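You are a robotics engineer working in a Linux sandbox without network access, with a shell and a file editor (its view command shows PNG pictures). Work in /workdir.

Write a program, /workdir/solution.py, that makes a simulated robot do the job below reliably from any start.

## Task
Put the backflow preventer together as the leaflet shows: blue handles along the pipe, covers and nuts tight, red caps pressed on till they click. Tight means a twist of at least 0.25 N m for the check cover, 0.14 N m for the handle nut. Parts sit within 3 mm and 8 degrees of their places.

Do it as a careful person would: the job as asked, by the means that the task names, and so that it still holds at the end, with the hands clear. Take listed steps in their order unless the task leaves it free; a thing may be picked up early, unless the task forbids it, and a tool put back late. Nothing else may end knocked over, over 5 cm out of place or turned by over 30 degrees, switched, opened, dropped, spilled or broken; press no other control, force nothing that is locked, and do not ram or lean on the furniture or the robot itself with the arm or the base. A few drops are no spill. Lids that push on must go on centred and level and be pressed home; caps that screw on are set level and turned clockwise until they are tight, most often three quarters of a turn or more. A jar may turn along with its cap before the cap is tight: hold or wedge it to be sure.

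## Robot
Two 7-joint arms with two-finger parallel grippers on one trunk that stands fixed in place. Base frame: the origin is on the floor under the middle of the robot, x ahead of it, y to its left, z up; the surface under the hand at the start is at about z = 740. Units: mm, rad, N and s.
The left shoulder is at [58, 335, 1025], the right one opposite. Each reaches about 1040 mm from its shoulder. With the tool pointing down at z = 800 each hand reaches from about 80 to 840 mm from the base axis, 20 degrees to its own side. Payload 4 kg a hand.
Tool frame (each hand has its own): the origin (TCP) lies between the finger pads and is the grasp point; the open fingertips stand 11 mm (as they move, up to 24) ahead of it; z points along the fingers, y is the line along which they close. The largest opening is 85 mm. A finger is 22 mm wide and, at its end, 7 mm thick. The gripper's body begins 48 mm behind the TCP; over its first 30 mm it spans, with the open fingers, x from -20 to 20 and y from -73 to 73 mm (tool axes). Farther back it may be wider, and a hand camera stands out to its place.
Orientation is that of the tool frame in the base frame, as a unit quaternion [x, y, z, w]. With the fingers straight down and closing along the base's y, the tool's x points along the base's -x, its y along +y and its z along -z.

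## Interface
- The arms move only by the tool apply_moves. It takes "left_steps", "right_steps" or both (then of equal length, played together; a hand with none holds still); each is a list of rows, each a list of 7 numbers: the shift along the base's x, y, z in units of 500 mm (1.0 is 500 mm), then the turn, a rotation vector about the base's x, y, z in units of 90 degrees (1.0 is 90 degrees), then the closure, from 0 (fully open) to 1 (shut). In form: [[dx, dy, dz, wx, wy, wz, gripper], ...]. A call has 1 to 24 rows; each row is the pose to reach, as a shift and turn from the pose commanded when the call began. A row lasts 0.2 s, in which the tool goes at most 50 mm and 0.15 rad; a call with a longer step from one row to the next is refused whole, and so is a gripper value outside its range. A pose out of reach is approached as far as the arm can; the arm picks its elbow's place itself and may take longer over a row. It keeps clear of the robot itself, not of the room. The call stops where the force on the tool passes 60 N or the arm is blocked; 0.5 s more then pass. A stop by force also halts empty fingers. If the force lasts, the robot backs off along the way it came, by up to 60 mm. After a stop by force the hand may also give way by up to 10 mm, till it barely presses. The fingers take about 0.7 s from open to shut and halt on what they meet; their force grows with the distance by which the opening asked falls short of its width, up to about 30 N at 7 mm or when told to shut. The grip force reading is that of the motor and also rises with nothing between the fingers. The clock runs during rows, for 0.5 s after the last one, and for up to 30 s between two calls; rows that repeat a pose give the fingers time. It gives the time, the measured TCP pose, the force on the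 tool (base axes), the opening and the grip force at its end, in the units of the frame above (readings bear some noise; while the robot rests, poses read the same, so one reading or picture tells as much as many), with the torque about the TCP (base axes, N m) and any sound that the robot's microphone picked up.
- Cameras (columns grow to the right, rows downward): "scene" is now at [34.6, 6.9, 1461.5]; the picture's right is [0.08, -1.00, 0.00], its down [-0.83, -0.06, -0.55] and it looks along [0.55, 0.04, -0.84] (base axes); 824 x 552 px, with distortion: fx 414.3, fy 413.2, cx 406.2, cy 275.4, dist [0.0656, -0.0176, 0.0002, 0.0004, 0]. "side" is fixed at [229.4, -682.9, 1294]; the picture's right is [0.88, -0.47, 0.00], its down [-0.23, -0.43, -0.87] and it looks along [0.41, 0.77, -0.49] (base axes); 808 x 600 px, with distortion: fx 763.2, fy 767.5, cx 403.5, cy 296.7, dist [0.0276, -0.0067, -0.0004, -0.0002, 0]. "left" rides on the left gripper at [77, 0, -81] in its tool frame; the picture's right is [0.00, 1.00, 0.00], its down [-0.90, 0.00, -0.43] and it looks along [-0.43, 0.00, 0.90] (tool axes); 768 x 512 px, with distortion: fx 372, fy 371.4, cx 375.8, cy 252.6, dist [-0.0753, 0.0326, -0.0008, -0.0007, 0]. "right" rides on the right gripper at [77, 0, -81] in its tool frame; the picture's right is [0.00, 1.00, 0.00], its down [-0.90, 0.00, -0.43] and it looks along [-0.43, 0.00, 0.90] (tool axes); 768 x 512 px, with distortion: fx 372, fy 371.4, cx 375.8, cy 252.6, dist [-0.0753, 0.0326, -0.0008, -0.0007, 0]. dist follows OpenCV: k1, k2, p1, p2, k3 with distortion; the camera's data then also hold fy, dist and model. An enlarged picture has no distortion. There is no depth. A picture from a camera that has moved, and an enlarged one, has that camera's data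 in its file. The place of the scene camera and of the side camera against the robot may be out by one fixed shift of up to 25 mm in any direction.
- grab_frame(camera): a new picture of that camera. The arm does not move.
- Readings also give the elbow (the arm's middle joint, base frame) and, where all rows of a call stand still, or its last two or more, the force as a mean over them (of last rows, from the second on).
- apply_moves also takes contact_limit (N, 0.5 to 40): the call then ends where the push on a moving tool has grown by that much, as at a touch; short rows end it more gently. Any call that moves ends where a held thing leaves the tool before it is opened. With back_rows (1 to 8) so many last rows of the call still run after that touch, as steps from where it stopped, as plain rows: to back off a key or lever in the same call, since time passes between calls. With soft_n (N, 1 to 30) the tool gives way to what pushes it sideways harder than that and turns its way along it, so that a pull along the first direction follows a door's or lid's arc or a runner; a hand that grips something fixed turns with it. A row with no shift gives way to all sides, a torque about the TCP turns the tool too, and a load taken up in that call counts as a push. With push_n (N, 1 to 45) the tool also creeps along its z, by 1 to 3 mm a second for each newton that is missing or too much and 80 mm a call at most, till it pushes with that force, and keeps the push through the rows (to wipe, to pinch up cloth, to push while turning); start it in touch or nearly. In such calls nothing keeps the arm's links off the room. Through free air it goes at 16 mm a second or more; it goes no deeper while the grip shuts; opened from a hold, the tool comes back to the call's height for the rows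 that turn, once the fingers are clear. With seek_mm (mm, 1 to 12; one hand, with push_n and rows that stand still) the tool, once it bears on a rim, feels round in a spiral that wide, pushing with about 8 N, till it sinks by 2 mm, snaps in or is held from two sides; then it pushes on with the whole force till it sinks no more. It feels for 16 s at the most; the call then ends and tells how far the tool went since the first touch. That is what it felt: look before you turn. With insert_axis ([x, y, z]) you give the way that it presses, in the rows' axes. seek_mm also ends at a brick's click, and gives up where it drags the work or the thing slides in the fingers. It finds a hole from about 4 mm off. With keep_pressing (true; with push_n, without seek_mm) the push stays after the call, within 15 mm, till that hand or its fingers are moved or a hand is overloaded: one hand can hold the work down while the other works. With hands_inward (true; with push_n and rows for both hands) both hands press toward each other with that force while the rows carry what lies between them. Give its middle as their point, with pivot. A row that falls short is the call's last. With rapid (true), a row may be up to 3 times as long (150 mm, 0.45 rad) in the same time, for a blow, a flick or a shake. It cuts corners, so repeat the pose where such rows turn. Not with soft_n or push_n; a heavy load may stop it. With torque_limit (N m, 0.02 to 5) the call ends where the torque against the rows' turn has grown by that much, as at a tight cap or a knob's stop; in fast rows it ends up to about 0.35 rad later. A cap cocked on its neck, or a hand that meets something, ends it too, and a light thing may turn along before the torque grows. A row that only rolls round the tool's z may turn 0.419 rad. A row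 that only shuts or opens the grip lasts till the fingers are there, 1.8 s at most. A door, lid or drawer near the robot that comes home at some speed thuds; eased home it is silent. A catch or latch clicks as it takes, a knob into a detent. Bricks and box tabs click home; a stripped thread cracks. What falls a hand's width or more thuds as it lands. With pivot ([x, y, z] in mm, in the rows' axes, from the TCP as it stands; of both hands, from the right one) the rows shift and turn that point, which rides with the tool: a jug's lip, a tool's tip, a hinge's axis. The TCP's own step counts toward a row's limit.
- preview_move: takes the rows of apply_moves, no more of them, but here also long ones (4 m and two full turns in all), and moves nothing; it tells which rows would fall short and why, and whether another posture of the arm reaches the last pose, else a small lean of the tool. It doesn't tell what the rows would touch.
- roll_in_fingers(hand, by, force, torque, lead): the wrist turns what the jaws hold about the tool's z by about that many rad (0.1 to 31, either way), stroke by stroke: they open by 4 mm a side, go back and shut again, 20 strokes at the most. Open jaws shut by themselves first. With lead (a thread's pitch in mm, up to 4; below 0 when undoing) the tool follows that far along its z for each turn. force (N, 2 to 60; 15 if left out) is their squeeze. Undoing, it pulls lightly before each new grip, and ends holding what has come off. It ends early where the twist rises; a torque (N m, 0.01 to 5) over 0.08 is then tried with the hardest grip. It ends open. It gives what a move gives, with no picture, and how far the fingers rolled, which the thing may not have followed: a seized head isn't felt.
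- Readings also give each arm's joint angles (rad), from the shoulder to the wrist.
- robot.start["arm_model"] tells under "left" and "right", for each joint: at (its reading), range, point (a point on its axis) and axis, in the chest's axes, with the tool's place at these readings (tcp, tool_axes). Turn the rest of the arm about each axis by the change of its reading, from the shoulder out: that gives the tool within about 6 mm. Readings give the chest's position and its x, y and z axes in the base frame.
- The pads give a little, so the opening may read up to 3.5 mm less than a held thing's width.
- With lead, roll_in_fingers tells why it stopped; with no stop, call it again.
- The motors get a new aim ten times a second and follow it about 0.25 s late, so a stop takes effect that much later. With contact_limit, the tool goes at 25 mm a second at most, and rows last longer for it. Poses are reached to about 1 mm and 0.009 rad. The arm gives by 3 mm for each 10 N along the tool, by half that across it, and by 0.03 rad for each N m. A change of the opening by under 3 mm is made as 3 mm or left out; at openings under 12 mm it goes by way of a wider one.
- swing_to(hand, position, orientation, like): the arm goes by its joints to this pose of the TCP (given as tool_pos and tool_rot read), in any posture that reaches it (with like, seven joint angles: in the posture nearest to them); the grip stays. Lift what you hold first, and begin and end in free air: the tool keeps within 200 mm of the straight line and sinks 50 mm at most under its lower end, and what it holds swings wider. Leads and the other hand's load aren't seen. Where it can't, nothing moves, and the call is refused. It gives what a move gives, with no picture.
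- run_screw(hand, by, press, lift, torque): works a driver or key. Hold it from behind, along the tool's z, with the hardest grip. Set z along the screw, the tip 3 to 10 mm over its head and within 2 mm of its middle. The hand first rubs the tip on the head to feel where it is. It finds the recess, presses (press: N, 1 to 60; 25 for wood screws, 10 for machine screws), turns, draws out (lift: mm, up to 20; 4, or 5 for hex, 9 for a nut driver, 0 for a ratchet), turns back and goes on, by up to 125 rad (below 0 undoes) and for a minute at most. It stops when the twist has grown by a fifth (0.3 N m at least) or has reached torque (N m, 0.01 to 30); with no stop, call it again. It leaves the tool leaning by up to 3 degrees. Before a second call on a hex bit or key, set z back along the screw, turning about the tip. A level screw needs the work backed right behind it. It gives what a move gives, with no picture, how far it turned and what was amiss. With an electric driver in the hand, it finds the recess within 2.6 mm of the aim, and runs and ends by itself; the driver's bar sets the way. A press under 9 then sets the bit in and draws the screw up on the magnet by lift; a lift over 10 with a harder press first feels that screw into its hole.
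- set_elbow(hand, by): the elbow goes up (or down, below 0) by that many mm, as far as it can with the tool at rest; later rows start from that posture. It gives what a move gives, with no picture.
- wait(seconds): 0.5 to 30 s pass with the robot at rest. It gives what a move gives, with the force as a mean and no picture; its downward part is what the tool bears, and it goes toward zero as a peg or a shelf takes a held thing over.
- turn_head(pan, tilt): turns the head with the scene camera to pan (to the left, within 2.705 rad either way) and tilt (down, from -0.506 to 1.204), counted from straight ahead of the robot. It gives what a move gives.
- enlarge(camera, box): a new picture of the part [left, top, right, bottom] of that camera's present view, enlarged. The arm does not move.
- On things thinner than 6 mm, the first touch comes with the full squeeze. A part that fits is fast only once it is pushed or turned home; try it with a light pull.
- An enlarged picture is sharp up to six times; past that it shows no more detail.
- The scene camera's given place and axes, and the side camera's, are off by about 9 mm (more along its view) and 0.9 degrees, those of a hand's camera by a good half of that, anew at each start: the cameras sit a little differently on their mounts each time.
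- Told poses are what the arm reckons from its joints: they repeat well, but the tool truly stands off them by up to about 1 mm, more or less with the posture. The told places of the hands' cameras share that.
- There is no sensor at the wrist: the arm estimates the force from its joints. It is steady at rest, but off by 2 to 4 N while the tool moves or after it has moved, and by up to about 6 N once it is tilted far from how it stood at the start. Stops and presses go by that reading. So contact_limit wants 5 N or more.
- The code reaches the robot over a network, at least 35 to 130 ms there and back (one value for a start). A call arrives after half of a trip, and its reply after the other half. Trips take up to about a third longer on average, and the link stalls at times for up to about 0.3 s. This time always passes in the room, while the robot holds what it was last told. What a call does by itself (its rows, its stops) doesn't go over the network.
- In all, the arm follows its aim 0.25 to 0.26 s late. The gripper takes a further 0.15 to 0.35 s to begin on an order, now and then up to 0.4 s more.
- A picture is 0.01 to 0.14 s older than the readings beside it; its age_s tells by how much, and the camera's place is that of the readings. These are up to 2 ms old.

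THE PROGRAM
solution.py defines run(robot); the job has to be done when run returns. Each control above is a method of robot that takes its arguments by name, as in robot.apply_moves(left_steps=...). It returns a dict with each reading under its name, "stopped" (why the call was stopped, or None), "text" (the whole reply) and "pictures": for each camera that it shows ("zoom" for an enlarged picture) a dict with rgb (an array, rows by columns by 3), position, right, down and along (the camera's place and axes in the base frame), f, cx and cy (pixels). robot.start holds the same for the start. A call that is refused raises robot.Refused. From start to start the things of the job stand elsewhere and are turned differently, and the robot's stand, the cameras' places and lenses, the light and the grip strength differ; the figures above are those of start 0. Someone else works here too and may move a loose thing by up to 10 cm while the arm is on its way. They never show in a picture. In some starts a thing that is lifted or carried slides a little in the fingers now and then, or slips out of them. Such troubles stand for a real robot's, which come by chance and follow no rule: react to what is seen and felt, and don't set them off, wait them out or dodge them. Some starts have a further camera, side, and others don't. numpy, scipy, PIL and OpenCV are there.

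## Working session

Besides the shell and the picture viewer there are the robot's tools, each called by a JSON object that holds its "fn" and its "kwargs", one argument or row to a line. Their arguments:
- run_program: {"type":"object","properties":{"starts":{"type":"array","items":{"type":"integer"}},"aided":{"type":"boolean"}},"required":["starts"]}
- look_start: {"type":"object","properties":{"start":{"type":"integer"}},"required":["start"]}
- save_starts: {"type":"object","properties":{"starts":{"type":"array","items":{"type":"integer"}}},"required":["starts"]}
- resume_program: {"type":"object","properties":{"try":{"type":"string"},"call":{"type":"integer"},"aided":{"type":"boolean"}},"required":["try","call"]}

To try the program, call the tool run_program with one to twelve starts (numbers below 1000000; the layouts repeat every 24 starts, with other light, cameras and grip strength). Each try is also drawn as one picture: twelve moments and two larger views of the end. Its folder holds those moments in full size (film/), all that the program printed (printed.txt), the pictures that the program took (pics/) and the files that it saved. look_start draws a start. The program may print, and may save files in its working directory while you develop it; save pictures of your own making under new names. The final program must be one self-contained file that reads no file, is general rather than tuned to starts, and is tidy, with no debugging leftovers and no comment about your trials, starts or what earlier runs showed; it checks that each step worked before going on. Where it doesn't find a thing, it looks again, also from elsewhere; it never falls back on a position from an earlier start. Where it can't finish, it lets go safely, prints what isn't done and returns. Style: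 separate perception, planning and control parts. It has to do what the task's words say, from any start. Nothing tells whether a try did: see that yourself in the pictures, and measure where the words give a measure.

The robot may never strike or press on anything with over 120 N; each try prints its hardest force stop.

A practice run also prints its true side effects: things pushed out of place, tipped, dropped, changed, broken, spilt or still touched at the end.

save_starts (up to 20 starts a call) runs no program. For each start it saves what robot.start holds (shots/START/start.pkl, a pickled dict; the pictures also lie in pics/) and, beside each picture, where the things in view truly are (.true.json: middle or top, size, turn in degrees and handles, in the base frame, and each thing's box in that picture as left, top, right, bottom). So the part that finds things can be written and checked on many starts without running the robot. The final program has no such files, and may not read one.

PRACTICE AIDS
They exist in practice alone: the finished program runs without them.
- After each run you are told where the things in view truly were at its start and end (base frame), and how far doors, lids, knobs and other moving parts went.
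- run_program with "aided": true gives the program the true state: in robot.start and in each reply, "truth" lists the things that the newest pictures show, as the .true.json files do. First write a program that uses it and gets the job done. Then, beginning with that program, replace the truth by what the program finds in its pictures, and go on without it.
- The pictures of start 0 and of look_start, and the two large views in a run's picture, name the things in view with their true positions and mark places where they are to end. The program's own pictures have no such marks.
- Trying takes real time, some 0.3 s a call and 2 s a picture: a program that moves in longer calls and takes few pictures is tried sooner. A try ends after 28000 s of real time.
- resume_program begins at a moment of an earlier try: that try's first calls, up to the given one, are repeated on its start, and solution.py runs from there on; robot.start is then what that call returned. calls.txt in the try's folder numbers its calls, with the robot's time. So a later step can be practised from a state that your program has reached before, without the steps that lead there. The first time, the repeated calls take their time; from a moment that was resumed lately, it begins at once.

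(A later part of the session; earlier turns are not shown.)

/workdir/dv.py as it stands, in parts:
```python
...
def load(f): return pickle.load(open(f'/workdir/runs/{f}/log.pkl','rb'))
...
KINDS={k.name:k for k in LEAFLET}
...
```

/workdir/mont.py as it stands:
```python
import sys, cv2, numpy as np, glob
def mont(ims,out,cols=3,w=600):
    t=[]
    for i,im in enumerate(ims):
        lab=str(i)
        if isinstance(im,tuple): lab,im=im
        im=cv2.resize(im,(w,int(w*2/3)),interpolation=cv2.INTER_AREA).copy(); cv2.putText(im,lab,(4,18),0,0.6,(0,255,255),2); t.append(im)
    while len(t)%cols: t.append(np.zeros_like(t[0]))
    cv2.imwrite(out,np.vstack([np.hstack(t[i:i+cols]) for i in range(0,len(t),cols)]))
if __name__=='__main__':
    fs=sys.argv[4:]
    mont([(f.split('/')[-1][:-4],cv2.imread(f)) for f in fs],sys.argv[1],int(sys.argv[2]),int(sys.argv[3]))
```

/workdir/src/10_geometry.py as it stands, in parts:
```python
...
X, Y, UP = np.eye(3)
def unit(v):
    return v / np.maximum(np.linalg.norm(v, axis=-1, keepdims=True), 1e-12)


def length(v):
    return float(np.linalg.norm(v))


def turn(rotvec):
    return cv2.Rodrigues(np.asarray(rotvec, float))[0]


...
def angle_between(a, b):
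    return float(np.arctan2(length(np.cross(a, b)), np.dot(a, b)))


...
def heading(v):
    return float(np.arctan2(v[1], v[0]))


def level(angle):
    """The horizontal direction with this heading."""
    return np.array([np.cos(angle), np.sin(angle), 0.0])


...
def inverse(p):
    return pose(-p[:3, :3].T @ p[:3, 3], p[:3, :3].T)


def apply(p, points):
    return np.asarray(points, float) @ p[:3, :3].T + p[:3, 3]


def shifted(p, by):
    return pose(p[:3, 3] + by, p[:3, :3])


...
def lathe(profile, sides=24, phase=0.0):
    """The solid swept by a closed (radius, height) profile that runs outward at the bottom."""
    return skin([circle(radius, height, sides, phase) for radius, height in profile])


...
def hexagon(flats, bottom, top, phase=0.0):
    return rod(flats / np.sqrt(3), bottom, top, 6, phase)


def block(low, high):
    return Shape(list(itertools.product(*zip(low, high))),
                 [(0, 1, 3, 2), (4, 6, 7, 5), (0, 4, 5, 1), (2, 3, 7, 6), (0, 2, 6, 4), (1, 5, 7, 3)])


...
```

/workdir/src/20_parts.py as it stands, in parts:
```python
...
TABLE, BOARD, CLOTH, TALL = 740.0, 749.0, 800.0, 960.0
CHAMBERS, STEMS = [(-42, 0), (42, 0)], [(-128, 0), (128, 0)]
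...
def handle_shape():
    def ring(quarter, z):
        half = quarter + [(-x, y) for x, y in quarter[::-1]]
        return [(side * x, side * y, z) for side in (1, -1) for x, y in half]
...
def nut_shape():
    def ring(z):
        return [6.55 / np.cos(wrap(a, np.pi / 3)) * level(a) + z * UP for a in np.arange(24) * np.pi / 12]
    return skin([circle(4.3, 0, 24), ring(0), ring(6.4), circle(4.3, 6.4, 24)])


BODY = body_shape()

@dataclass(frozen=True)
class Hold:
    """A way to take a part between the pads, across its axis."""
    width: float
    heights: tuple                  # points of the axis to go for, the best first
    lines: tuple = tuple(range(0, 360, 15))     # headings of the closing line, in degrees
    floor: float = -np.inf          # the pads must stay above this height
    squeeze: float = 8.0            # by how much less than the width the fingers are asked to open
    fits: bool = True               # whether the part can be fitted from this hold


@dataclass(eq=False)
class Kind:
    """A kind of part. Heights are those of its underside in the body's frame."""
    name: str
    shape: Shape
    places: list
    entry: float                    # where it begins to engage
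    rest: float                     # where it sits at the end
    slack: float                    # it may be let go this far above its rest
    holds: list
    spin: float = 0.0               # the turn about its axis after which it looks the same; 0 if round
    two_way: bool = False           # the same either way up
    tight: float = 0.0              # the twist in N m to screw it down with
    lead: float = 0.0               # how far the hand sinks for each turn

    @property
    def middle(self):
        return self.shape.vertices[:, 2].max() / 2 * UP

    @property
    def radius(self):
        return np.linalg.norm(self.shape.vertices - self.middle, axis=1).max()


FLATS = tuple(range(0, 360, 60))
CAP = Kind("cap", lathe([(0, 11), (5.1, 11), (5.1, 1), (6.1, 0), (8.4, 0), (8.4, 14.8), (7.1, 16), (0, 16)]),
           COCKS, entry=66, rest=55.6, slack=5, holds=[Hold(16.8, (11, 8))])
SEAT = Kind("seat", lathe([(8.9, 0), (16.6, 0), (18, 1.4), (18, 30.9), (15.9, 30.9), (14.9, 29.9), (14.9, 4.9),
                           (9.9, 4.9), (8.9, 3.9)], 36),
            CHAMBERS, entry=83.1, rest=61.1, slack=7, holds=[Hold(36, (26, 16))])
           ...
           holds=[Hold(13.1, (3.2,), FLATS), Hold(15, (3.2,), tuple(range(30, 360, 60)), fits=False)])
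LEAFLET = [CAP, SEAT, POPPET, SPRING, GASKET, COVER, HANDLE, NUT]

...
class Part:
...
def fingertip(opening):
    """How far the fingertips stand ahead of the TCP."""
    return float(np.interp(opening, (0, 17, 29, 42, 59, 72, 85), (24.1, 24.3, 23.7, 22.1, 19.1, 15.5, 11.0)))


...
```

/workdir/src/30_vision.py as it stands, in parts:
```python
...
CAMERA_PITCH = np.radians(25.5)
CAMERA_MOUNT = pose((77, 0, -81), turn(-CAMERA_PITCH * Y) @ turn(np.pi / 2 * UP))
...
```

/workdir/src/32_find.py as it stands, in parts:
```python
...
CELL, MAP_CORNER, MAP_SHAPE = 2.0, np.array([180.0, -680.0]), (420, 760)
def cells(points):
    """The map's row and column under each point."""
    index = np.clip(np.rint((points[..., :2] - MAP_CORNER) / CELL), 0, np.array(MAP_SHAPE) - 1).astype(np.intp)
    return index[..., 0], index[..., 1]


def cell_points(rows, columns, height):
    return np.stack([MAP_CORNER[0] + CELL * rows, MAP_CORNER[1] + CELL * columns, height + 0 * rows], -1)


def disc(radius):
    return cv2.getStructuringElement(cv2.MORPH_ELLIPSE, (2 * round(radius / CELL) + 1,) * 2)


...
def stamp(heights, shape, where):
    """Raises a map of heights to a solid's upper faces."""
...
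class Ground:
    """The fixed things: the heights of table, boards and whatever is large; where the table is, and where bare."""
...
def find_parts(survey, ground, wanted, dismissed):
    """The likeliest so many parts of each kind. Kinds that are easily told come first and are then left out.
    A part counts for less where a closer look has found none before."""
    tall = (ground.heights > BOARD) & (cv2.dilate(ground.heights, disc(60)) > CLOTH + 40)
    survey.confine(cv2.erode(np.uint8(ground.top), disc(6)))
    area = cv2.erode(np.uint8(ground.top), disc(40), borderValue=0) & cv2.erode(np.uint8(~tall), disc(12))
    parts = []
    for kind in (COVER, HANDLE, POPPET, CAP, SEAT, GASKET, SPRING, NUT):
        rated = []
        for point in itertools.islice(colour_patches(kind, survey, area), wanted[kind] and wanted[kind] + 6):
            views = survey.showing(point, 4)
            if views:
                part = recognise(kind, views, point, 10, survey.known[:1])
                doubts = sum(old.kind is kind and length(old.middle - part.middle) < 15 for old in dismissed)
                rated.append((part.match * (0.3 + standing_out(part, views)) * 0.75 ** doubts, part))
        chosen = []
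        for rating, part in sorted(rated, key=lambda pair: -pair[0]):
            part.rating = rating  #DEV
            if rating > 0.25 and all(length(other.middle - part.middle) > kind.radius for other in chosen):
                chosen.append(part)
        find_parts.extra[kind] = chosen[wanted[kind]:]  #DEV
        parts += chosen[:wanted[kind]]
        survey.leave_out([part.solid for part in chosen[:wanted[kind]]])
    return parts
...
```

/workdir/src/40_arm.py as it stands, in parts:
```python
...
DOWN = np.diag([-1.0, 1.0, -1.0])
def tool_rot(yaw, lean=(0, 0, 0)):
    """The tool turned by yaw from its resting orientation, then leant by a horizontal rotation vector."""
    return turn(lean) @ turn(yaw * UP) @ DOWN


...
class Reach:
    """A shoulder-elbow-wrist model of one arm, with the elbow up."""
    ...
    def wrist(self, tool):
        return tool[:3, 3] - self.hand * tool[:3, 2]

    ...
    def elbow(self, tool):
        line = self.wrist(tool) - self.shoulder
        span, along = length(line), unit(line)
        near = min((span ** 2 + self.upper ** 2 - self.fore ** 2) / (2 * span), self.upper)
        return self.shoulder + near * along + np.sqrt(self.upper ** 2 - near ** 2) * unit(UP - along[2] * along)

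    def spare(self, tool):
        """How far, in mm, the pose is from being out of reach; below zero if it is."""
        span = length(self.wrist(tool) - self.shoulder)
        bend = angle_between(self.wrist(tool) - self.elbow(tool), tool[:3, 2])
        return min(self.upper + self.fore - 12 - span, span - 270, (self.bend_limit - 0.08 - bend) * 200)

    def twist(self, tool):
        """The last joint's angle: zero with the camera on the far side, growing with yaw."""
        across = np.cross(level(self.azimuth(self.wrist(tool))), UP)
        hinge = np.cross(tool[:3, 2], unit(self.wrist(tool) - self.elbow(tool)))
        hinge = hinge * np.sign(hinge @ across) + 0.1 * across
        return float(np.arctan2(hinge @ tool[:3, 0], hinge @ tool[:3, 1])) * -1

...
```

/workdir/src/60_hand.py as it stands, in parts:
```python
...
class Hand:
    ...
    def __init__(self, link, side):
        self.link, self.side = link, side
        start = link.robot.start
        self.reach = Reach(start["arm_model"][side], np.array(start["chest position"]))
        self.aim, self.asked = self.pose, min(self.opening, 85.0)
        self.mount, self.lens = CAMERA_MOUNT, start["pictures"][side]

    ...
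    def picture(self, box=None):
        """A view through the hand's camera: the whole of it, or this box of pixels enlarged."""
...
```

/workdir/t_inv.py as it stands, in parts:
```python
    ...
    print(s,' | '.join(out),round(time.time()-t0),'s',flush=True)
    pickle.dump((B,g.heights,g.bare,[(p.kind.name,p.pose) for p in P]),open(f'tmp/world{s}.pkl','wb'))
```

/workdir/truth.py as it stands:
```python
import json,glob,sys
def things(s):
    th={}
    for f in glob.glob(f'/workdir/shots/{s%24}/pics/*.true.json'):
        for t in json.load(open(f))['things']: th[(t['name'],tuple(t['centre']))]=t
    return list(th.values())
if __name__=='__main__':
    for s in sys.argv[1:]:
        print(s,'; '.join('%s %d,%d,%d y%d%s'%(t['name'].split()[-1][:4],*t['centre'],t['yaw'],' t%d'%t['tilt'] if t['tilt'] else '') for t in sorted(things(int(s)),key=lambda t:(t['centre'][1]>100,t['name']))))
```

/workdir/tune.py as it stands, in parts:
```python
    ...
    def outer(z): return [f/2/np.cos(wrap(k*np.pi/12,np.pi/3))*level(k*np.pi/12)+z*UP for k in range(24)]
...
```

View /workdir/tmp/a.png

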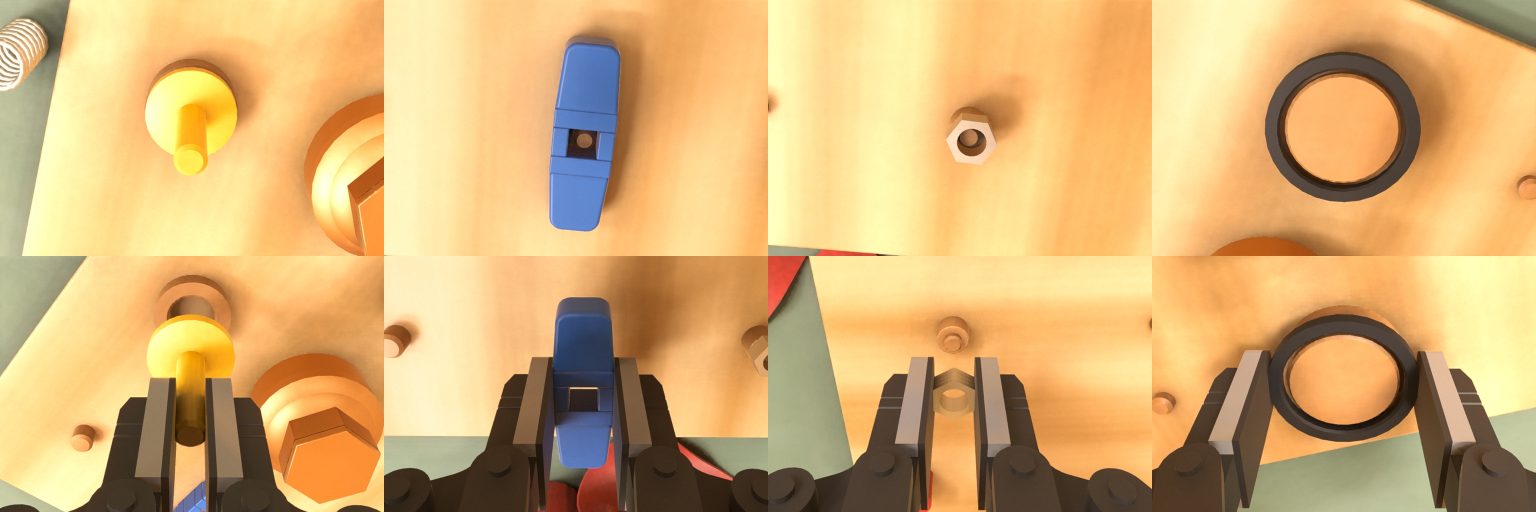

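```bash
cd /workdir && python3 - <<'E'
s=open('src/20_parts.py').read()
a=s.index("@dataclass(frozen=True)\nclass Hold"); b=s.index("LEAFLET = [")
new='''@dataclass(frozen=True)
class Hold:
    """A way to take a part between the pads, across its axis."""
    width: float
    heights: tuple                  # points of the axis to go for, the best first
    lines: tuple = tuple(range(0, 360, 15))     # headings of the closing line, in degrees
    floor: float = -np.inf          # the pads must stay above this height
    squeeze: float = 8.0            # by how much less than the width the fingers are asked to open
    pitch: float = np.radians(75)   # the part can be fitted with the tool this far off its axis; never if negative


@dataclass(eq=False)
class Kind:
    """A kind of part. Heights are those of its underside in the body's frame."""
    name: str
    shape: Shape
    places: list
    entry: float                    # where it begins to engage
    rest: float                     # where it comes to by a light push
    home: float                     # where it sits at the end
    slack: float                    # it may be let go this far above its rest
    holds: list
    spin: float = 0.0               # the turn about its axis after which it looks the same; 0 if round
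    two_way: bool = False           # the same either way up
    tight: float = 0.0              # the twist in N m to screw it down with
    lead: float = 0.0               # how far the hand sinks for each turn

    @cached_property
    def middle(self):
        return self.shape.vertices[:, 2].max() / 2 * UP

    @cached_property
    def radius(self):
        return np.linalg.norm(self.shape.vertices - self.middle, axis=1).max()


FLATS, CORNERS = tuple(range(0, 360, 60)), tuple(range(30, 360, 60))
CAP = Kind("cap", lathe([(0, 11), (5.1, 11), (5.1, 1), (6.1, 0), (8.4, 0), (8.4, 14.8), (7.1, 16), (0, 16)]),
           COCKS, entry=66, rest=56.9, home=55.6, slack=3, holds=[Hold(16.8, (11, 8, 14))])
SEAT = Kind("seat", lathe([(8.9, 0), (16.6, 0), (18, 1.4), (18, 30.9), (15.9, 30.9), (14.9, 29.9), (14.9, 4.9),
                           (9.9, 4.9), (8.9, 3.9)], 36),
            CHAMBERS, entry=83.1, rest=61.1, home=61.1, slack=9, holds=[Hold(36, (27, 16), pitch=0.7)])
POPPET = Kind("poppet", lathe([(0, 0), (7, 0), (8.4, 1.5), (8.4, 5.3), (13.4, 5.3), (14.4, 6.3), (14.4, 10.1),
                               (4.5, 12), (4.5, 45.4), (3.3, 46.6), (0, 46.6)], 32),
              CHAMBERS, entry=92, rest=61.5, home=61.5, slack=7, holds=[Hold(9, (39, 32), floor=15)])
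SPRING = Kind("spring", lathe([(6, 0), (7.7, 0), (7.7, 33), (6, 33)]), CHAMBERS, entry=108, rest=72.5, home=72.5,
              slack=12, two_way=True, holds=[Hold(15.5, (28, 22), squeeze=3.5)])
GASKET = Kind("gasket", lathe([(18.3, 0), (22.6, 0), (22.6, 3.9), (18.3, 3.9)], 36), CHAMBERS, entry=108, rest=90,
              home=83.1, slack=4, two_way=True, holds=[Hold(45.2, (3.1,), squeeze=27, pitch=0.1)])
COVER = Kind("cover", lathe([(0, 18), (23.4, 18), (23.4, 0), (27, 0), (27, 17), (20.2, 21.5), (13, 25), (0, 25)], 36)
             + hexagon(31.4, 21, 38.4, np.pi / 6),
             CHAMBERS, entry=104, rest=79.3, home=75, slack=0, spin=np.pi / 3, tight=0.42, lead=1.9,
             holds=[Hold(31.4, (34,), FLATS, floor=26, pitch=0.09), Hold(54, (9,), pitch=-1)])
HANDLE = Kind("handle", handle_shape(), STEMS, entry=89, rest=67.8, home=67.8, slack=2, spin=np.pi, two_way=True,
              holds=[Hold(17.6, (7,), (90, 270), pitch=0.6), Hold(57.2, (5.5,), (0, 180), pitch=-1)])
NUT = Kind("nut", nut_shape(), STEMS, entry=89, rest=86.3, home=78.8, slack=0, spin=np.pi / 3, two_way=True,
           tight=0.26, lead=1.5, holds=[Hold(13.1, (3.2,), FLATS, pitch=0.09), Hold(15, (3.2,), CORNERS, pitch=-1)])
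WALL_PINCH = Hold(8.8, (), squeeze=6.8)
'''
s=s[:a]+new+s[b:]
s=s.replace('''    @property
    def solid(self):
        return self.kind.shape, self.pose
''','''    @property
    def foot(self):
        return apply(self.pose, self.kind.shape.vertices)[:, 2].min()

    @property
    def solid(self):
        return self.kind.shape, self.pose

    def flipped(self):
        """The same solid, for a part that is the same either way up."""
        return Part(self.kind, self.pose @ pose(2 * self.kind.middle, turn(np.pi * X)), self.match)
''')
open('src/20_parts.py','w').write(s)

s=open('src/32_find.py').read()
s=s.replace("all(length(other.middle - part.middle) > kind.radius for other in chosen)","all(length((other.middle - part.middle)[:2]) > 12 for other in chosen)")
open('src/32_find.py','w').write(s)

s=open('src/40_arm.py').read()
a=s.index("    def spare(self"); b=s.index("    def twist(self")
s=s[:a]+'''    def ring(self, tool):
        """The wrist's level distance from the shoulder, and the least and most that it may be at that height."""
        line = self.wrist(tool) - self.shoulder
        least = max(280 ** 2 - line[2] ** 2, self.fore ** 2 - (self.upper - line[2]) ** 2, 150 ** 2) ** 0.5
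        return length(line[:2]), least, max((self.upper + self.fore - 12) ** 2 - line[2] ** 2, 0) ** 0.5

    def spare(self, tool):
        """How far, in mm, the pose is from being out of reach; below zero if it is."""
        out, least, most = self.ring(tool)
        bend = angle_between(self.wrist(tool) - self.elbow(tool), tool[:3, 2])
        return min(most - out, out - least, (self.bend_limit - 0.08 - bend) * 200)

    def strain(self, *tools):
        """A cost for working in these poses: it grows near the arm's limits and is infinite past them."""
        spare = min(self.spare(tool) for tool in tools)
        twist = abs(self.twist(tools[0])) if spare > 0 else np.inf
        return 0.3 * max(25 - spare, 0) + 0.5 * twist + 10 * max(twist - 2.4, 0) if twist < 2.9 else np.inf

    def pulled_in(self, tool):
        """The nearest pose at this height that the arm reaches with ease."""
        out, least, most = self.ring(tool)
        return shifted(tool, (np.clip(out, least + 20, most - 6) - out) * level(self.azimuth(self.wrist(tool))))

'''+s[b:]
open('src/40_arm.py','w').write(s)
E
cat > src/42_plan.py <<'E'


# ======================================================================================
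# Planning: routes, viewpoints, grips, and where to set a part down
# ======================================================================================

def box_points(low, high, step):
    """Points on the faces of a box."""
    points = np.array(list(itertools.product(*(np.linspace(a, b, int(np.ceil((b - a) / step)) + 1)
                                               for a, b in zip(low, high)))))
    return points[((points == low) | (points == high)).any(1)]


@lru_cache(None)
def finger_points(opening):
    gap, tip = opening / 2, fingertip(opening)
    finger = np.vstack([box_points((-11, gap, tip - 14), (11, gap + 7.5, tip), 4),
                        box_points((-11, gap, tip - 44), (11, gap + 15, tip - 14), 8),
                        box_points((-18, gap, -48), (18, min(gap + 38, 73), tip - 44), 12)])
    return np.vstack([finger, finger * (1, -1, 1)])


HAND_POINTS = np.vstack([box_points(low, high, 16) for low, high in (
    ((-20, -73, -78), (20, 73, -48)), ((-40, -45, -160), (45, 45, -78)), ((45, -22, -120), (105, 22, -68)),
    ((-45, -47, -190), (78, 47, -158)), ((-45, -45, -340), (45, 45, -190)))])


class Terrain:
    """A map of heights, which tells how far points stay above it."""

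    def __init__(self, heights, solids=()):
        self.heights = heights.copy()
        for shape, where in solids:
            stamp(self.heights, shape, where)
        self.widened = lru_cache(None)(lambda by: cv2.dilate(self.heights, disc(by)))

    def gap(self, where, points, aside=0):
        points = apply(where, points)
        return float((points[:, 2] - self.widened(aside)[cells(points)]).min())


class Scene:
    """What is known of the table: the ground, the body, the parts on it, and the loose ones."""

    def __init__(self):
        self.ground, self.body = None, None
        self.fitted = {}            # (kind, place): the part's pose in the body's frame
        self.loose, self.dismissed, self.pegs = [], [], []

    def assembly(self, without=None):
        return [(BODY, self.body)] + [(key[0].shape, self.body @ where)
                                      for key, where in self.fitted.items() if key != without]

    def terrain(self, without=None):
        if self.ground is None:
            return Terrain(np.full(MAP_SHAPE, TALL - 30, np.float32))
        return Terrain(self.ground.heights,
                       self.assembly() + self.pegs + [part.solid for part in self.loose if part is not without])

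    def free_places(self, kind):
        return [place for place in kind.places if (kind, place) not in self.fitted]

    def parts(self, kind):
        return [part for part in self.loose if part.kind is kind]


def route(reach, terrain, points, start, goal, twist):
    """Poses from start to goal, like a string pulled taut over what these points of the tool would touch."""
    way = [start, *map(reach.pulled_in, reach.way(start, goal, twist, 17, 0.06)[:-1]), goal]
    for _ in range(2):
        heights = np.array([min(p[2, 3] + max(25 - terrain.gap(p, points, 12), 0), TALL + 70) for p in way])
        for _ in range(len(way) ** 2):
            heights[1:-1] = np.maximum(heights[1:-1], (heights[:-2] + heights[2:]) / 2)
        way = [reach.pulled_in(shifted(p, (z - p[2, 3]) * UP)) if z > p[2, 3] + 1 else p for p, z in zip(way, heights)]
    way = way[:-1:2] + way[-1:]
    return way[way[0] is start:] + ([] if way[-1] is goal else [way[-1], goal])


def viewpoint(target, azimuth, elevation, distance):
    """The tool's pose from which the camera sees the target a little above the middle of its picture."""
    rot = turn(azimuth * UP) @ turn((np.pi / 2 - CAMERA_PITCH - elevation) * Y) @ DOWN
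    return pose(target - rot @ apply(CAMERA_MOUNT, distance * unit(np.array([0, -0.1, 1]))), rot)


def viewpoints(reach, terrain, target, count, twist, used=()):
    """So many poses to look at the target from, unlike each other and unlike the views used so far."""
    options = []
    for azimuth, elevation, distance in itertools.product(range(0, 360, 20), (40, 52, 64.5, 77), (190, 250, 320)):
        tool = viewpoint(target, np.radians(azimuth), np.radians(elevation), distance)
        strain = reach.strain(tool)
        if strain < np.inf and terrain.gap(tool, np.vstack([HAND_POINTS, finger_points(60)]), 12) > 20:
            sight = apply(tool, CAMERA_MOUNT[:3, 3]) - target
            hidden = terrain.gap(pose(target), np.outer(np.linspace(0.2, 1, 25), sight)) < 0
            options.append((strain / 6 + distance / 80 + ((elevation - 60) / 25) ** 2 + 3 * hidden
                            + 0.15 * abs(reach.twist(tool) - twist), unit(sight), tool))
    sights, chosen = [unit(view.eye - target) for view in used], []
    for _ in range(count if options else 0):
        _, sight, tool = min(options, key=lambda option: option[0] + sum(
            4 * np.exp(-(angle_between(option[1], other) / 0.5) ** 2) for other in sights))
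        sights.append(sight)
        chosen.append(tool)
    chosen.sort(key=reach.twist)
    return chosen[::-1] if chosen and 2 * twist > reach.twist(chosen[0]) + reach.twist(chosen[-1]) else chosen


def survey_poses(side, round_number):
    """Poses high over one side of the table. Each round looks from other places."""
    shift = np.array([(0, 0), (-25, 70), (20, -60)][round_number % 3])
    rows = (230, 500) if side == "left" else (-30, -310)
    stops = [(420, 5), (560, 20), (720, 28)]
    return [pose((*(shift + (x, y)).clip((410, -400), (720, 520)), 1010), tool_rot(np.pi, -np.radians(lean) * Y))
            for y, order in zip(rows, (1, -1)) for x, lean in stops[::order]]


def parking_pose(side):
    return pose((400, 470 if side == "left" else -450, 1000), tool_rot(np.pi))


# ---- Bringing the body within reach

def reach_margin(reaches, body):
    """How well the body's places can be reached from above: each by some hand, and each pair by one hand each."""
    spare = {place: [reach.spare(pose(apply(body, (*place, 150)), DOWN)) for reach in reaches]
             for place in COCKS + CHAMBERS + STEMS}
    shared = min(max(min(spare[a][0], spare[b][1]), min(spare[a][1], spare[b][0])) for a, b in (CHAMBERS, STEMS))
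    return 3 * min(min(map(max, spare.values())), 25) + min(shared, 25)


def plan_slide(reaches, scene):
    """The shift of the body over bare table that best brings it within reach."""
    footprint = np.zeros(MAP_SHAPE, np.float32)
    stamp(footprint, block((-174, -74, 0), (174, 74, 1)), scene.body)
    free = cv2.morphologyEx(np.uint8(scene.ground.bare | (footprint > 0)), cv2.MORPH_CLOSE, disc(2))
    room = cv2.distanceTransform(free, cv2.DIST_L2, 5) * CELL
    rim = apply(scene.body, box_points((-160, -60, 0), (160, 60, 1), 8))
    best = (reach_margin(reaches, scene.body) + 15, np.zeros(3))
    for shift in itertools.product(range(-280, 41, 10), range(-200, 201, 10), [0.0]):
        shift = np.array(shift)
        gaps = room[cells(rim + np.linspace(0, 1, 20)[:, None, None] * shift)].min(1)
        if gaps.min() >= min(gaps[0], 10) - 1:
            score = reach_margin(reaches, shifted(scene.body, shift)) + min(gaps[-1], 30) / 2 - 0.15 * length(shift)
            best = max(best, (score, shift), key=lambda pair: pair[0])
    return best[1]


def slide_grip(reach, body, shift):
    """The cost and the tool's pose for dragging the body with a finger in each chamber."""
    middle, options = apply(body, (0, 0, 83)), []
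    for lean, side in itertools.product((0, 0.1, 0.2), (1, -1)):
        tool = pose(middle, tool_rot(heading(body[:3, 0]) + side * np.pi / 2,
                                     lean * level(reach.azimuth(middle) - np.pi / 2)))
        options.append((reach.strain(tool, tool @ pose(-42 * UP), shifted(tool, shift)) + 80 * lean, tool))
    return min(options, key=lambda option: option[0])


# ---- Taking a part to its place

def assign(reaches, scene, kind):
    """Which loose part of this kind to take next, with which arm, and to which place."""
    def effort(part, place, reach):
        at_part = reach.spare(pose(part.middle + 70 * UP, DOWN))
        at_place = reach.spare(pose(apply(scene.body, (*place, kind.entry + 56)), DOWN))
        return (max(20 - at_part, 0) * (0.3 if at_part > -130 else 3) + 0.3 * max(25 - at_place, 0)
                + 60 * (at_place < 0) + 0.01 * length(part.middle - reach.shoulder))

    def best_arm(part, place):
        return min((effort(part, place, reach), arm) for arm, reach in enumerate(reaches))

    parts = scene.parts(kind)
    pairs = min((list(zip(parts, places)) for places in itertools.permutations(scene.free_places(kind))),
                key=lambda pairs: sum(best_arm(*pair)[0] for pair in pairs))
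    part, place = min(pairs, key=lambda pair: best_arm(*pair))
    return part, best_arm(part, place)[1], place


@dataclass(eq=False)
class Grip:
    """A way to take a part. Grips of one family differ only by a turn about the part's axis."""
    part: Part
    hold: Hold
    tool: np.ndarray                # in the part's frame
    opening: float
    family: tuple
    cost: float

    @property
    def pose(self):
        return self.part.pose @ self.tool

    @property
    def approach(self):
        """The pose from which the fingers come straight down on the part."""
        nearest = apply(inverse(self.tool), self.part.kind.shape.vertices)[:, 2].min()
        ahead = 18 if self.hold is WALL_PINCH else fingertip(self.opening) - nearest + 8
        return self.pose @ pose(-ahead * UP)


def aspects(part):
    """The part's equivalent poses that are worth planning with; a round one gets a level y axis."""
    both = [part, part.flipped()] if part.kind.two_way else [part]
    for aspect in both:
        if len(both) == 1 or aspect.tilt < np.radians(110):
            spin = 0 if part.kind.spin or aspect.tilt < 0.01 else heading(aspect.pose[2, :3])
            yield Part(part.kind, aspect.pose @ pose(rot=turn(spin * UP)), part.match)


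def on_peg(part):
    return part.kind in (GASKET, NUT) and part.foot > BOARD + 4


def pad_grips(part):
    """Grips with the part between the pads."""
    for hold in part.kind.holds:
        tip = fingertip(hold.width)
        pad = np.array(list(itertools.product((-11, 11), [0], (tip, tip - 38))))
        for line, pitch in itertools.product(hold.lines, range(-180, 180, 10)):
            rot = tool_rot(np.radians(line - 90)) @ turn(np.radians(pitch) * Y)
            if (part.pose[:3, :3] @ rot)[2, 2] < -np.cos(np.radians(47)):
                for (rank, height), depth in itertools.product(enumerate(hold.heights), (7, 5, 3.5, 2)):
                    tool = pose(height * UP + (depth - tip) * rot[:, 2], rot)
                    if apply(tool, pad)[:, 2].min() > hold.floor:
                        yield Grip(part, hold, tool, hold.width + 10, (id(hold), pitch, height, depth),
                                   3 * rank + 0.8 * (7 - depth) + 0.02 * abs(pitch))


def wall_grips(part):
    """Grips that pinch a ring's wall from within and without, with the hand leaning outward."""
    roll = np.radians(36)
    for out in map(level, np.radians(np.arange(0, 360, 15))):
        rot = tool_rot(heading(out) + np.pi / 2, roll * np.cross(UP, out))
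        across = out * np.cos(roll) - UP * np.sin(roll)
        tip = 13.7 * out + 0.9 * UP + WALL_PINCH.width / 2 * across
        for side in (0, np.pi):
            yield Grip(part, WALL_PINCH, pose(tip - fingertip(WALL_PINCH.width) * rot[:, 2], rot @ turn(side * UP)),
                       15, (side,), 0.0)


def rated_grips(reach, terrain, part, tried):
    """The grips that the arm can take, the best first. Those like one that has failed count for less."""
    grips = []
    for aspect in aspects(part):
        for grip in wall_grips(aspect) if part.kind is GASKET and on_peg(part) else pad_grips(aspect):
            tool, fingers = grip.pose, finger_points(grip.opening)
            gap = min(terrain.gap(tool, fingers), terrain.gap(tool, finger_points(grip.hold.width)))
            if gap > -6 and terrain.gap(tool, HAND_POINTS, 6) > 4:
                grip.cost += (reach.strain(tool, grip.approach, shifted(tool, 25 * UP))
                              + 20 * angle_between(tool[:3, 2], -UP) ** 2 + 15 * max(1.15 - gap, 0)
                              + sum(3 * (terrain.gap(tool, fingers, aside) < min(gap, 0) - 2) for aside in (4, 10))
                              + sum(20 * (abs(old[:3, 1] @ tool[:3, 1]) > 0.9 and old[:3, 2] @ tool[:3, 2] > 0.95)
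                                    for old in tried if length(old[:3, 3] - tool[:3, 3]) < 40))
                grips.append(grip)
    return sorted((grip for grip in grips if grip.cost < np.inf), key=lambda grip: grip.cost)


@dataclass
class Setting:
    """Where a held part is to be brought, and how far above that it has to be let go."""
    cost: float = np.inf
    target: np.ndarray = None
    drop: float = 0.0
    place: tuple = None             # the place on the body, or None for a spot on the table


def best_setting(reach, terrain, hold, held, targets, slack, rises):
    """The best of these poses to bring a part to, that is held at this pose in the tool's frame."""
    best, grip, fingers = Setting(), inverse(held), finger_points(hold.width + 6)
    for target in targets:
        tool = target @ grip
        drop = max(0.8 - terrain.gap(tool, fingers), 4 - terrain.gap(tool, HAND_POINTS, 6), 0)
        if drop <= slack + 0.3:
            cost = (reach.strain(tool, *(shifted(tool, by * UP) for by in rises)) + 1.2 * drop
                    + 20 * angle_between(tool[:3, 2], -UP) ** 2)
            if cost < best.cost:
                best = Setting(cost, target, drop)
    return best


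def fitting(reach, terrain, body, kind, place, hold, held):
    """How to fit a held part to its place."""
    if angle_between(held[:3, 2], -UP) > hold.pitch:
        return Setting()
    spins = (0, 180) if kind is HANDLE else range(0, 360, 15)
    targets = [body @ pose((*place, kind.rest), turn(np.radians(spin) * UP)) for spin in spins]
    setting = best_setting(reach, terrain, hold, held, targets, kind.slack, [kind.entry + 6 - kind.rest])
    setting.place = place
    return setting


def free_spots(reaches, scene, terrain, near):
    """Spots of bare table with room round them, which both arms reach if may be, each with its cost."""
    free = cv2.morphologyEx(np.uint8(scene.ground.bare), cv2.MORPH_CLOSE, disc(2)) & (terrain.heights <= TABLE)
    room, spots = cv2.distanceTransform(free, cv2.DIST_L2, 5) * CELL, []
    for row, column in np.argwhere(room[::20, ::20] > 35) * 20:
        point = cell_points(row, column, TABLE)
        spare = [reach.spare(pose(point + 90 * UP, DOWN)) for reach in reaches]
        spots.append((0.2 * max(30 - min(spare), 0) + max(30 - max(spare), 0) + 0.2 * max(80 - room[row, column], 0)
                      + 0.01 * length(point - near), point))
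    return sorted(spots, key=lambda spot: spot[0])


def laying_down(reach, terrain, spots, kind, hold, held, tilt):
    """How to set a held part on the table with this tilt, so that it can be taken anew."""
    best, line = Setting(), unit(held[1, :3] * (1, 1, 0))
    for rot in [turn(side * tilt * line) for side in ((1, -1) if tilt else (1,))]:
        if (rot @ held[:3, :3].T)[2, 2] > -np.cos(np.radians(76)):
            continue
        lift = -(kind.shape.vertices @ rot[2]).min()
        for cost, point in spots[:12]:
            if cost < best.cost:
                targets = [pose(point + lift * UP, turn(np.radians(yaw) * UP) @ rot) for yaw in range(0, 360, 30)]
                setting = best_setting(reach, terrain, hold, held, targets, 4, [25])
                setting.cost += cost
                best = min(best, setting, key=lambda option: option.cost)
    return best


def plan_transfer(reaches, arm, scene, part, place, tried):
    """The best grip on a part and what to do with it: fit it if may be, else stand it or lay it on the table."""
    reach, terrain = reaches[arm], scene.terrain(without=part)
    grips, spots = rated_grips(reach, terrain, part, tried), free_spots(reaches, scene, terrain, part.middle)
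    ways = [(0, lambda grip: fitting(reach, terrain, scene.body, part.kind, place, grip.hold, inverse(grip.tool)))]
    for extra, tilt in ((50, 0), (120, np.pi / 2))[:1 + (part.tilt > 2 and not part.kind.two_way)]:
        ways.append((extra, lambda grip, tilt=tilt: laying_down(reach, terrain, spots, part.kind, grip.hold,
                                                                inverse(grip.tool), tilt)))
    best = (np.inf, None, None)
    for extra, way in ways:
        settings = {}
        for grip in itertools.takewhile(lambda grip: grip.cost + extra < best[0], grips):
            if grip.family not in settings:
                settings[grip.family] = way(grip)
            if grip.cost + extra + settings[grip.family].cost < best[0]:
                best = (grip.cost + extra + settings[grip.family].cost, grip, way)
    return best[1], best[2] and best[2](best[1])
E
cat > t_plan.py <<'E'
from dv import *
import truth as T
st=pickle.load(open('shots/0/start.pkl','rb'))
R=[Reach(st['arm_model'][s],np.array(st['chest position'])) for s in ('left','right')]
def scene_of(s):
    B,h,bare,P=pickle.load(open(f'tmp/world{s}.pkl','rb'))
    sc=Scene(); sc.ground=Ground(h,None,bare); sc.body=B; sc.loose=[Part(KINDS[n],p) for n,p in P]
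    for p in sc.loose:
        if p.kind is NUT: p.pose=pose([*p.middle[:2],757.5],turn(heading(p.pose[:3,0])*UP))
        if p.kind is GASKET: p.pose=pose([*p.middle[:2],759.2])
        elif p.foot<TABLE+3: p.pose[2,3]+=TABLE-p.foot
        elif abs(p.foot-BOARD)<3.5: p.pose[2,3]+=BOARD-p.foot
    return sc
if __name__=='__main__':
  for s in map(int,sys.argv[1:]):
    sc=scene_of(s); t0=time.time(); d=plan_slide(R,sc)
    g=[slide_grip(r,sc.body,d) for r in R]
    print(s,'body',sc.body[:2,3].round(),'yaw %.0f'%np.degrees(heading(sc.body[:3,0])),'slide',d[:2],'margin %.0f->%.0f'%(reach_margin(R,sc.body),reach_margin(R,shifted(sc.body,d))),'grip',np.round([x[0] for x in g]),'%.1fs'%(time.time()-t0))
    foot=np.zeros(MAP_SHAPE,np.float32); stamp(foot,block((-174,-74,0),(174,74,1)),sc.body); sc.ground.bare|=foot>0
    sc.body=shifted(sc.body,d); out=[]
    for k in LEAFLET:
        for _ in range(7):
            if not sc.parts(k): break
            t0=time.time(); p,arm,place=assign(R,sc,k); grip,se=plan_transfer(R,arm,sc,p,place,[])
            sc.loose.remove(p)
            if grip is None: out.append('%s NOGRIP %s t%.0f'%(k.name,p.middle.round(),np.degrees(p.tilt))); continue
            tool=se.target@grip.tool; lean=lambda t:np.degrees(angle_between(t[:3,2],-UP))
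            o='%s%s'%(k.name[:3],'LR'[arm])
            if lean(grip.pose)>1 or lean(tool)>1 or se.place is None or grip.cost>12: o+='(t%.0f %s pick%.0f/%.0f set%.0f/%.0f drop%.1f%s %.1fs)'%(np.degrees(p.tilt),grip.family[1:],lean(grip.pose),grip.cost,lean(tool),se.cost,se.drop,'' if se.place else ' RELAY %s'%se.target[:2,3],time.time()-t0)
            else: o+=str(grip.family[2:]).replace(' ','')
            out.append(o)
            if se.place: sc.fitted[k,place]=pose((*place,k.home))
            else: sc.loose.append(Part(k,se.target))
    print('    ',' '.join(out),flush=True)
E
(python3 t_plan.py 24 25 26 27 28 29 > tmp/o1.txt 2>&1 & python3 t_plan.py 30 31 32 33 34 35 > tmp/o2.txt 2>&1; wait); cat tmp/o1.txt tmp/o2.txt
```

```text
24 body [610.  91.] yaw -29 slide [-50.  30.] margin -116->100 grip [1. 4.] 1.2s
     capR(11,7) capL(11,7) capR(t0 (10, 11, 7) pick10/1 set10/1 drop0.0 0.9s) seaL(27,5) seaR(27,5) popL(39,7) popR(39,7) sprL(28,7) sprR(28,7) gasket NOGRIP [665. 331. 761.] t0 gasket NOGRIP [ 666. -149.  761.] t0 covL(34,7) covR(34,7) hanL(t18 (10, 7, 5) pick14/3 set10/1 drop0.0 0.1s) hanR(t13 (-20, 5.5, 2) pick25/61 set20/6 drop0.0 RELAY [500. -40.] 0.1s) hanR(7,5) nutR(3.2,7) nutL(3.2,7)
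25 body [551.  56.] yaw -20 slide [-20.   0.] margin 36->100 grip [1. 0.] 1.3s
     capR(11,5) capR(11,7) capL(11,7) seaL(27,5) seaR(27,5) popR(39,7) popL(39,7) sprR(28,7) sprL(t2 (0, 28, 7) pick2/0 set0/0 drop0.0 0.7s) gasket NOGRIP [622. 287. 761.] t0 gasket NOGRIP [ 616. -200.  761.] t0 covR(34,7) covL(34,7) hanL(7,5) hanR(7,5) nutR(3.2,7) nutL(3.2,7)
26 body [643. 199.] yaw 151 slide [-100.  -50.] margin -144->100 grip [ 1. inf] 1.1s
     capL(11,7) capR(t0 (10, 11, 7) pick10/1 set10/1 drop0.0 0.9s) capL(t0 (10, 11, 7) pick10/1 set10/1 drop0.0 0.8s) seaL(t20 (0, 27, 5) pick20/4 set0/0 drop0.1 0.7s) seaL(t17 (0, 27, 5) pick17/3 set0/0 drop0.1 0.6s) popL(t103 (-70, 39, 2) pick33/37 set70/34 drop3.3 0.2s) popR(39,7) sprL(28,7) sprL(28,7) gasket NOGRIP [612. 422. 761.] t0 gasket NOGRIP [614. -49. 761.] t0 covL(34,7) covR(34,7) hanL(7,5) hanR(t0 (10, 7, 3.5) pick10/4 set10/1 drop0.0 0.1s) nutR(3.2,7) nutL(3.2,7)
27 body [615. 162.] yaw 5 slide [-40. -10.] margin -15->100 grip [ 1. 16.] 1.2s
     capL(11,7) capR(t0 (10, 11, 7) pick10/2 set10/1 drop0.0 0.8s) capR(t0 (20, 11, 5) pick20/4 set20/3 drop0.0 0.8s) seaL(27,5) seaR(27,5) popL(t104 (-70, 39, 2) pick34/42 set70/34 drop3.3 0.2s) popR(39,7) sprL(28,7) sprL(28,7) gasket NOGRIP [670. 408. 761.] t0 gasket NOGRIP [ 666. -100.  761.] t0 covL(34,7) covR(34,7) hanR(t7 (0, 7, 5) pick7/3 set0/0 drop0.0 0.1s) hanL(7,5) nutR(3.2,7) nutL(3.2,7)
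28 body [635. 207.] yaw 4 slide [-60. -60.] margin -95->100 grip [ 1. inf] 1.1s
     capL(11,7) capR(t0 (10, 11, 7) pick10/1 set10/1 drop0.0 0.7s) capR(t90 (-50, 8, 5) pick40/98 set50/16 drop0.0 0.1s) seaL(27,5) seaR(27,5) popL(39,7) poppet NOGRIP [529.  -8. 751.] t101 sprL(t81 (-40, 28, 2) pick41/18 set40/11 drop0.7 0.6s) sprR(t3 (0, 28, 7) pick3/0 set0/0 drop0.0 0.7s) gasket NOGRIP [615. 380. 761.] t0 gasket NOGRIP [ 615. -100.  761.] t0 covR(34,7) covL(34,7) hanR(7,5) hanL(t73 (50, 5.5, 2) pick24/16 set50/27 drop4.1 RELAY [380.   0.] 0.3s) hanL(7,5) nutR(3.2,7) nutL(3.2,7)
29 body [693.  24.] yaw -96 slide [-50.  20.] margin -10->100 grip [ 7. 11.] 1.0s
     capL(11,7) capR(11,7) capR(t0 (10, 11, 7) pick10/1 set10/1 drop0.0 0.8s) seaL(27,5) seaR(27,5) popL(39,7) popR(39,7) sprR(28,7) sprL(28,7) gasket NOGRIP [586. 314. 761.] t0 gasket NOGRIP [ 615. -200.  761.] t0 covL(34,7) covR(34,7) hanL(7,5) hanR(7,5) nutL(3.2,7) nutR(3.2,7)
30 body [595.  32.] yaw 33 slide [-20.   0.] margin 39->100 grip [0. 1.] 1.1s
     capR(11,7) capR(11,7) capL(11,7) seaL(27,5) seaR(27,5) popL(t104 (70, 39, 2) pick37/106 set70/34 drop3.3 0.2s) popR(39,7) sprR(t2 (0, 28, 7) pick2/0 set0/0 drop0.0 0.5s) sprL(t3 (0, 28, 7) pick3/0 set0/0 drop0.0 0.7s) gasket NOGRIP [615. 281. 761.] t0 gasket NOGRIP [ 615. -199.  761.] t0 covL(34,7) covR(34,7) hanL(t12 (0, 7, 5) pick12/3 set0/0 drop0.0 0.1s) hanR(7,5) nutR(3.2,7) nutL(3.2,7)
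31 body [628. -47.] yaw 172 slide [-70. -10.] margin -173->100 grip [2. 0.] 1.3s
     capL(11,7) capR(t177 (160, 8, 3.5) pick18/12 set70/38 drop3.8 RELAY [ 460. -200.] 1.0s) capR(t90 (60, 11, 2) pick30/11 set60/23 drop0.0 0.4s) capR(11,7) seaL(27,5) seaR(27,5) popL(39,7) popR(39,7) sprL(t1 (0, 28, 7) pick1/0 set0/0 drop0.0 0.7s) sprR(28,7) gasket NOGRIP [ 616. -301.  761.] t0 gasket NOGRIP [615. 180. 761.] t0 covR(34,7) covL(34,7) hanL(t46 (-20, 5.5, 2) pick26/11 set20/6 drop0.0 RELAY [380. 240.] 0.2s) hanL(7,5) hanR(7,5) nutL(3.2,7) nutR(3.2,7)
32 body [621. 202.] yaw -87 slide [-80. -10.] margin 27->92 grip [ 0. 24.] 0.9s
     capL(11,7) capR(11,7) capR(t0 (10, 11, 7) pick10/5 set10/1 drop0.0 0.7s) seaL(t18 (0, 27, 5) pick18/4 set0/0 drop0.1 0.7s) seaL(t19 (0, 27, 5) pick19/5 set0/0 drop0.1 0.4s) popL(t103 (-70, 39, 2) pick36/92 set70/34 drop3.3 0.2s) popL(39,7) sprL(28,7) sprL(28,7) gasket NOGRIP [615. 431. 761.] t0 gasket NOGRIP [614. -49. 761.] t0 covL(34,7) covR(34,7) hanL(7,5) hanR(7,5) nutR(3.2,7) nutL(3.2,7)
33 body [675.  13.] yaw 173 slide [-130.  -50.] margin -444->100 grip [5. 8.] 1.2s
     capL(t0 (10, 11, 7) pick10/1 set10/1 drop0.0 0.8s) capR(t0 (10, 11, 7) pick10/1 set10/1 drop0.0 0.8s) capR(t0 (10, 11, 5) pick10/3 set10/1 drop0.0 0.7s) seaL(t25 (-10, 27, 3.5) pick15/4 set10/1 drop0.0 0.7s) seaR(27,5) popL(39,7) popR(39,7) sprL(t2 (0, 28, 7) pick2/0 set0/0 drop0.0 0.7s) sprR(t2 (0, 28, 7) pick2/0 set0/0 drop0.0 0.7s) gasket NOGRIP [674. 280. 761.] t0 gasket NOGRIP [ 665. -200.  761.] t0 covL(34,7) covR(34,7) hanR(7,5) hanL(t14 (0, 7, 3.5) pick14/4 set0/0 drop0.0 0.1s) nutR(3.2,7) nutL(3.2,7)
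34 body [553. 201.] yaw -167 slide [-20. -10.] margin 83->100 grip [ 1. 12.] 1.0s
     capR(11,7) capL(11,7) capL(t0 (20, 11, 5) pick20/4 set20/3 drop0.0 0.8s) seaL(27,5) seaR(27,5) popR(39,7) popL(39,7) sprL(28,7) sprR(28,7) gasket NOGRIP [615. 380. 761.] t0 gasket NOGRIP [ 615. -100.  761.] t0 covL(34,7) covR(34,7) hanL(7,5) hanR(7,5) nutR(3.2,7) nutL(3.2,7)
35 body [610. -42.] yaw 28 slide [-60.  20.] margin -138->100 grip [0. 1.] 1.1s
     capR(11,7) capL(11,7) capR(t0 (10, 11, 7) pick10/1 set10/1 drop0.0 0.7s) seaL(27,5) seaR(27,5) popR(39,7) popL(39,7) sprR(28,7) sprL(t59 (20, 28, 5) pick39/12 set20/3 drop0.6 0.7s) gasket NOGRIP [ 665. -250.  761.] t0 gasket NOGRIP [664. 233. 761.] t0 covR(34,7) covL(34,7) hanL(7,5) hanR(t0 (-20, 7, 2) pick20/15 set20/2 drop0.0 0.1s) nutR(3.2,7) nutL(3.2,7)
```

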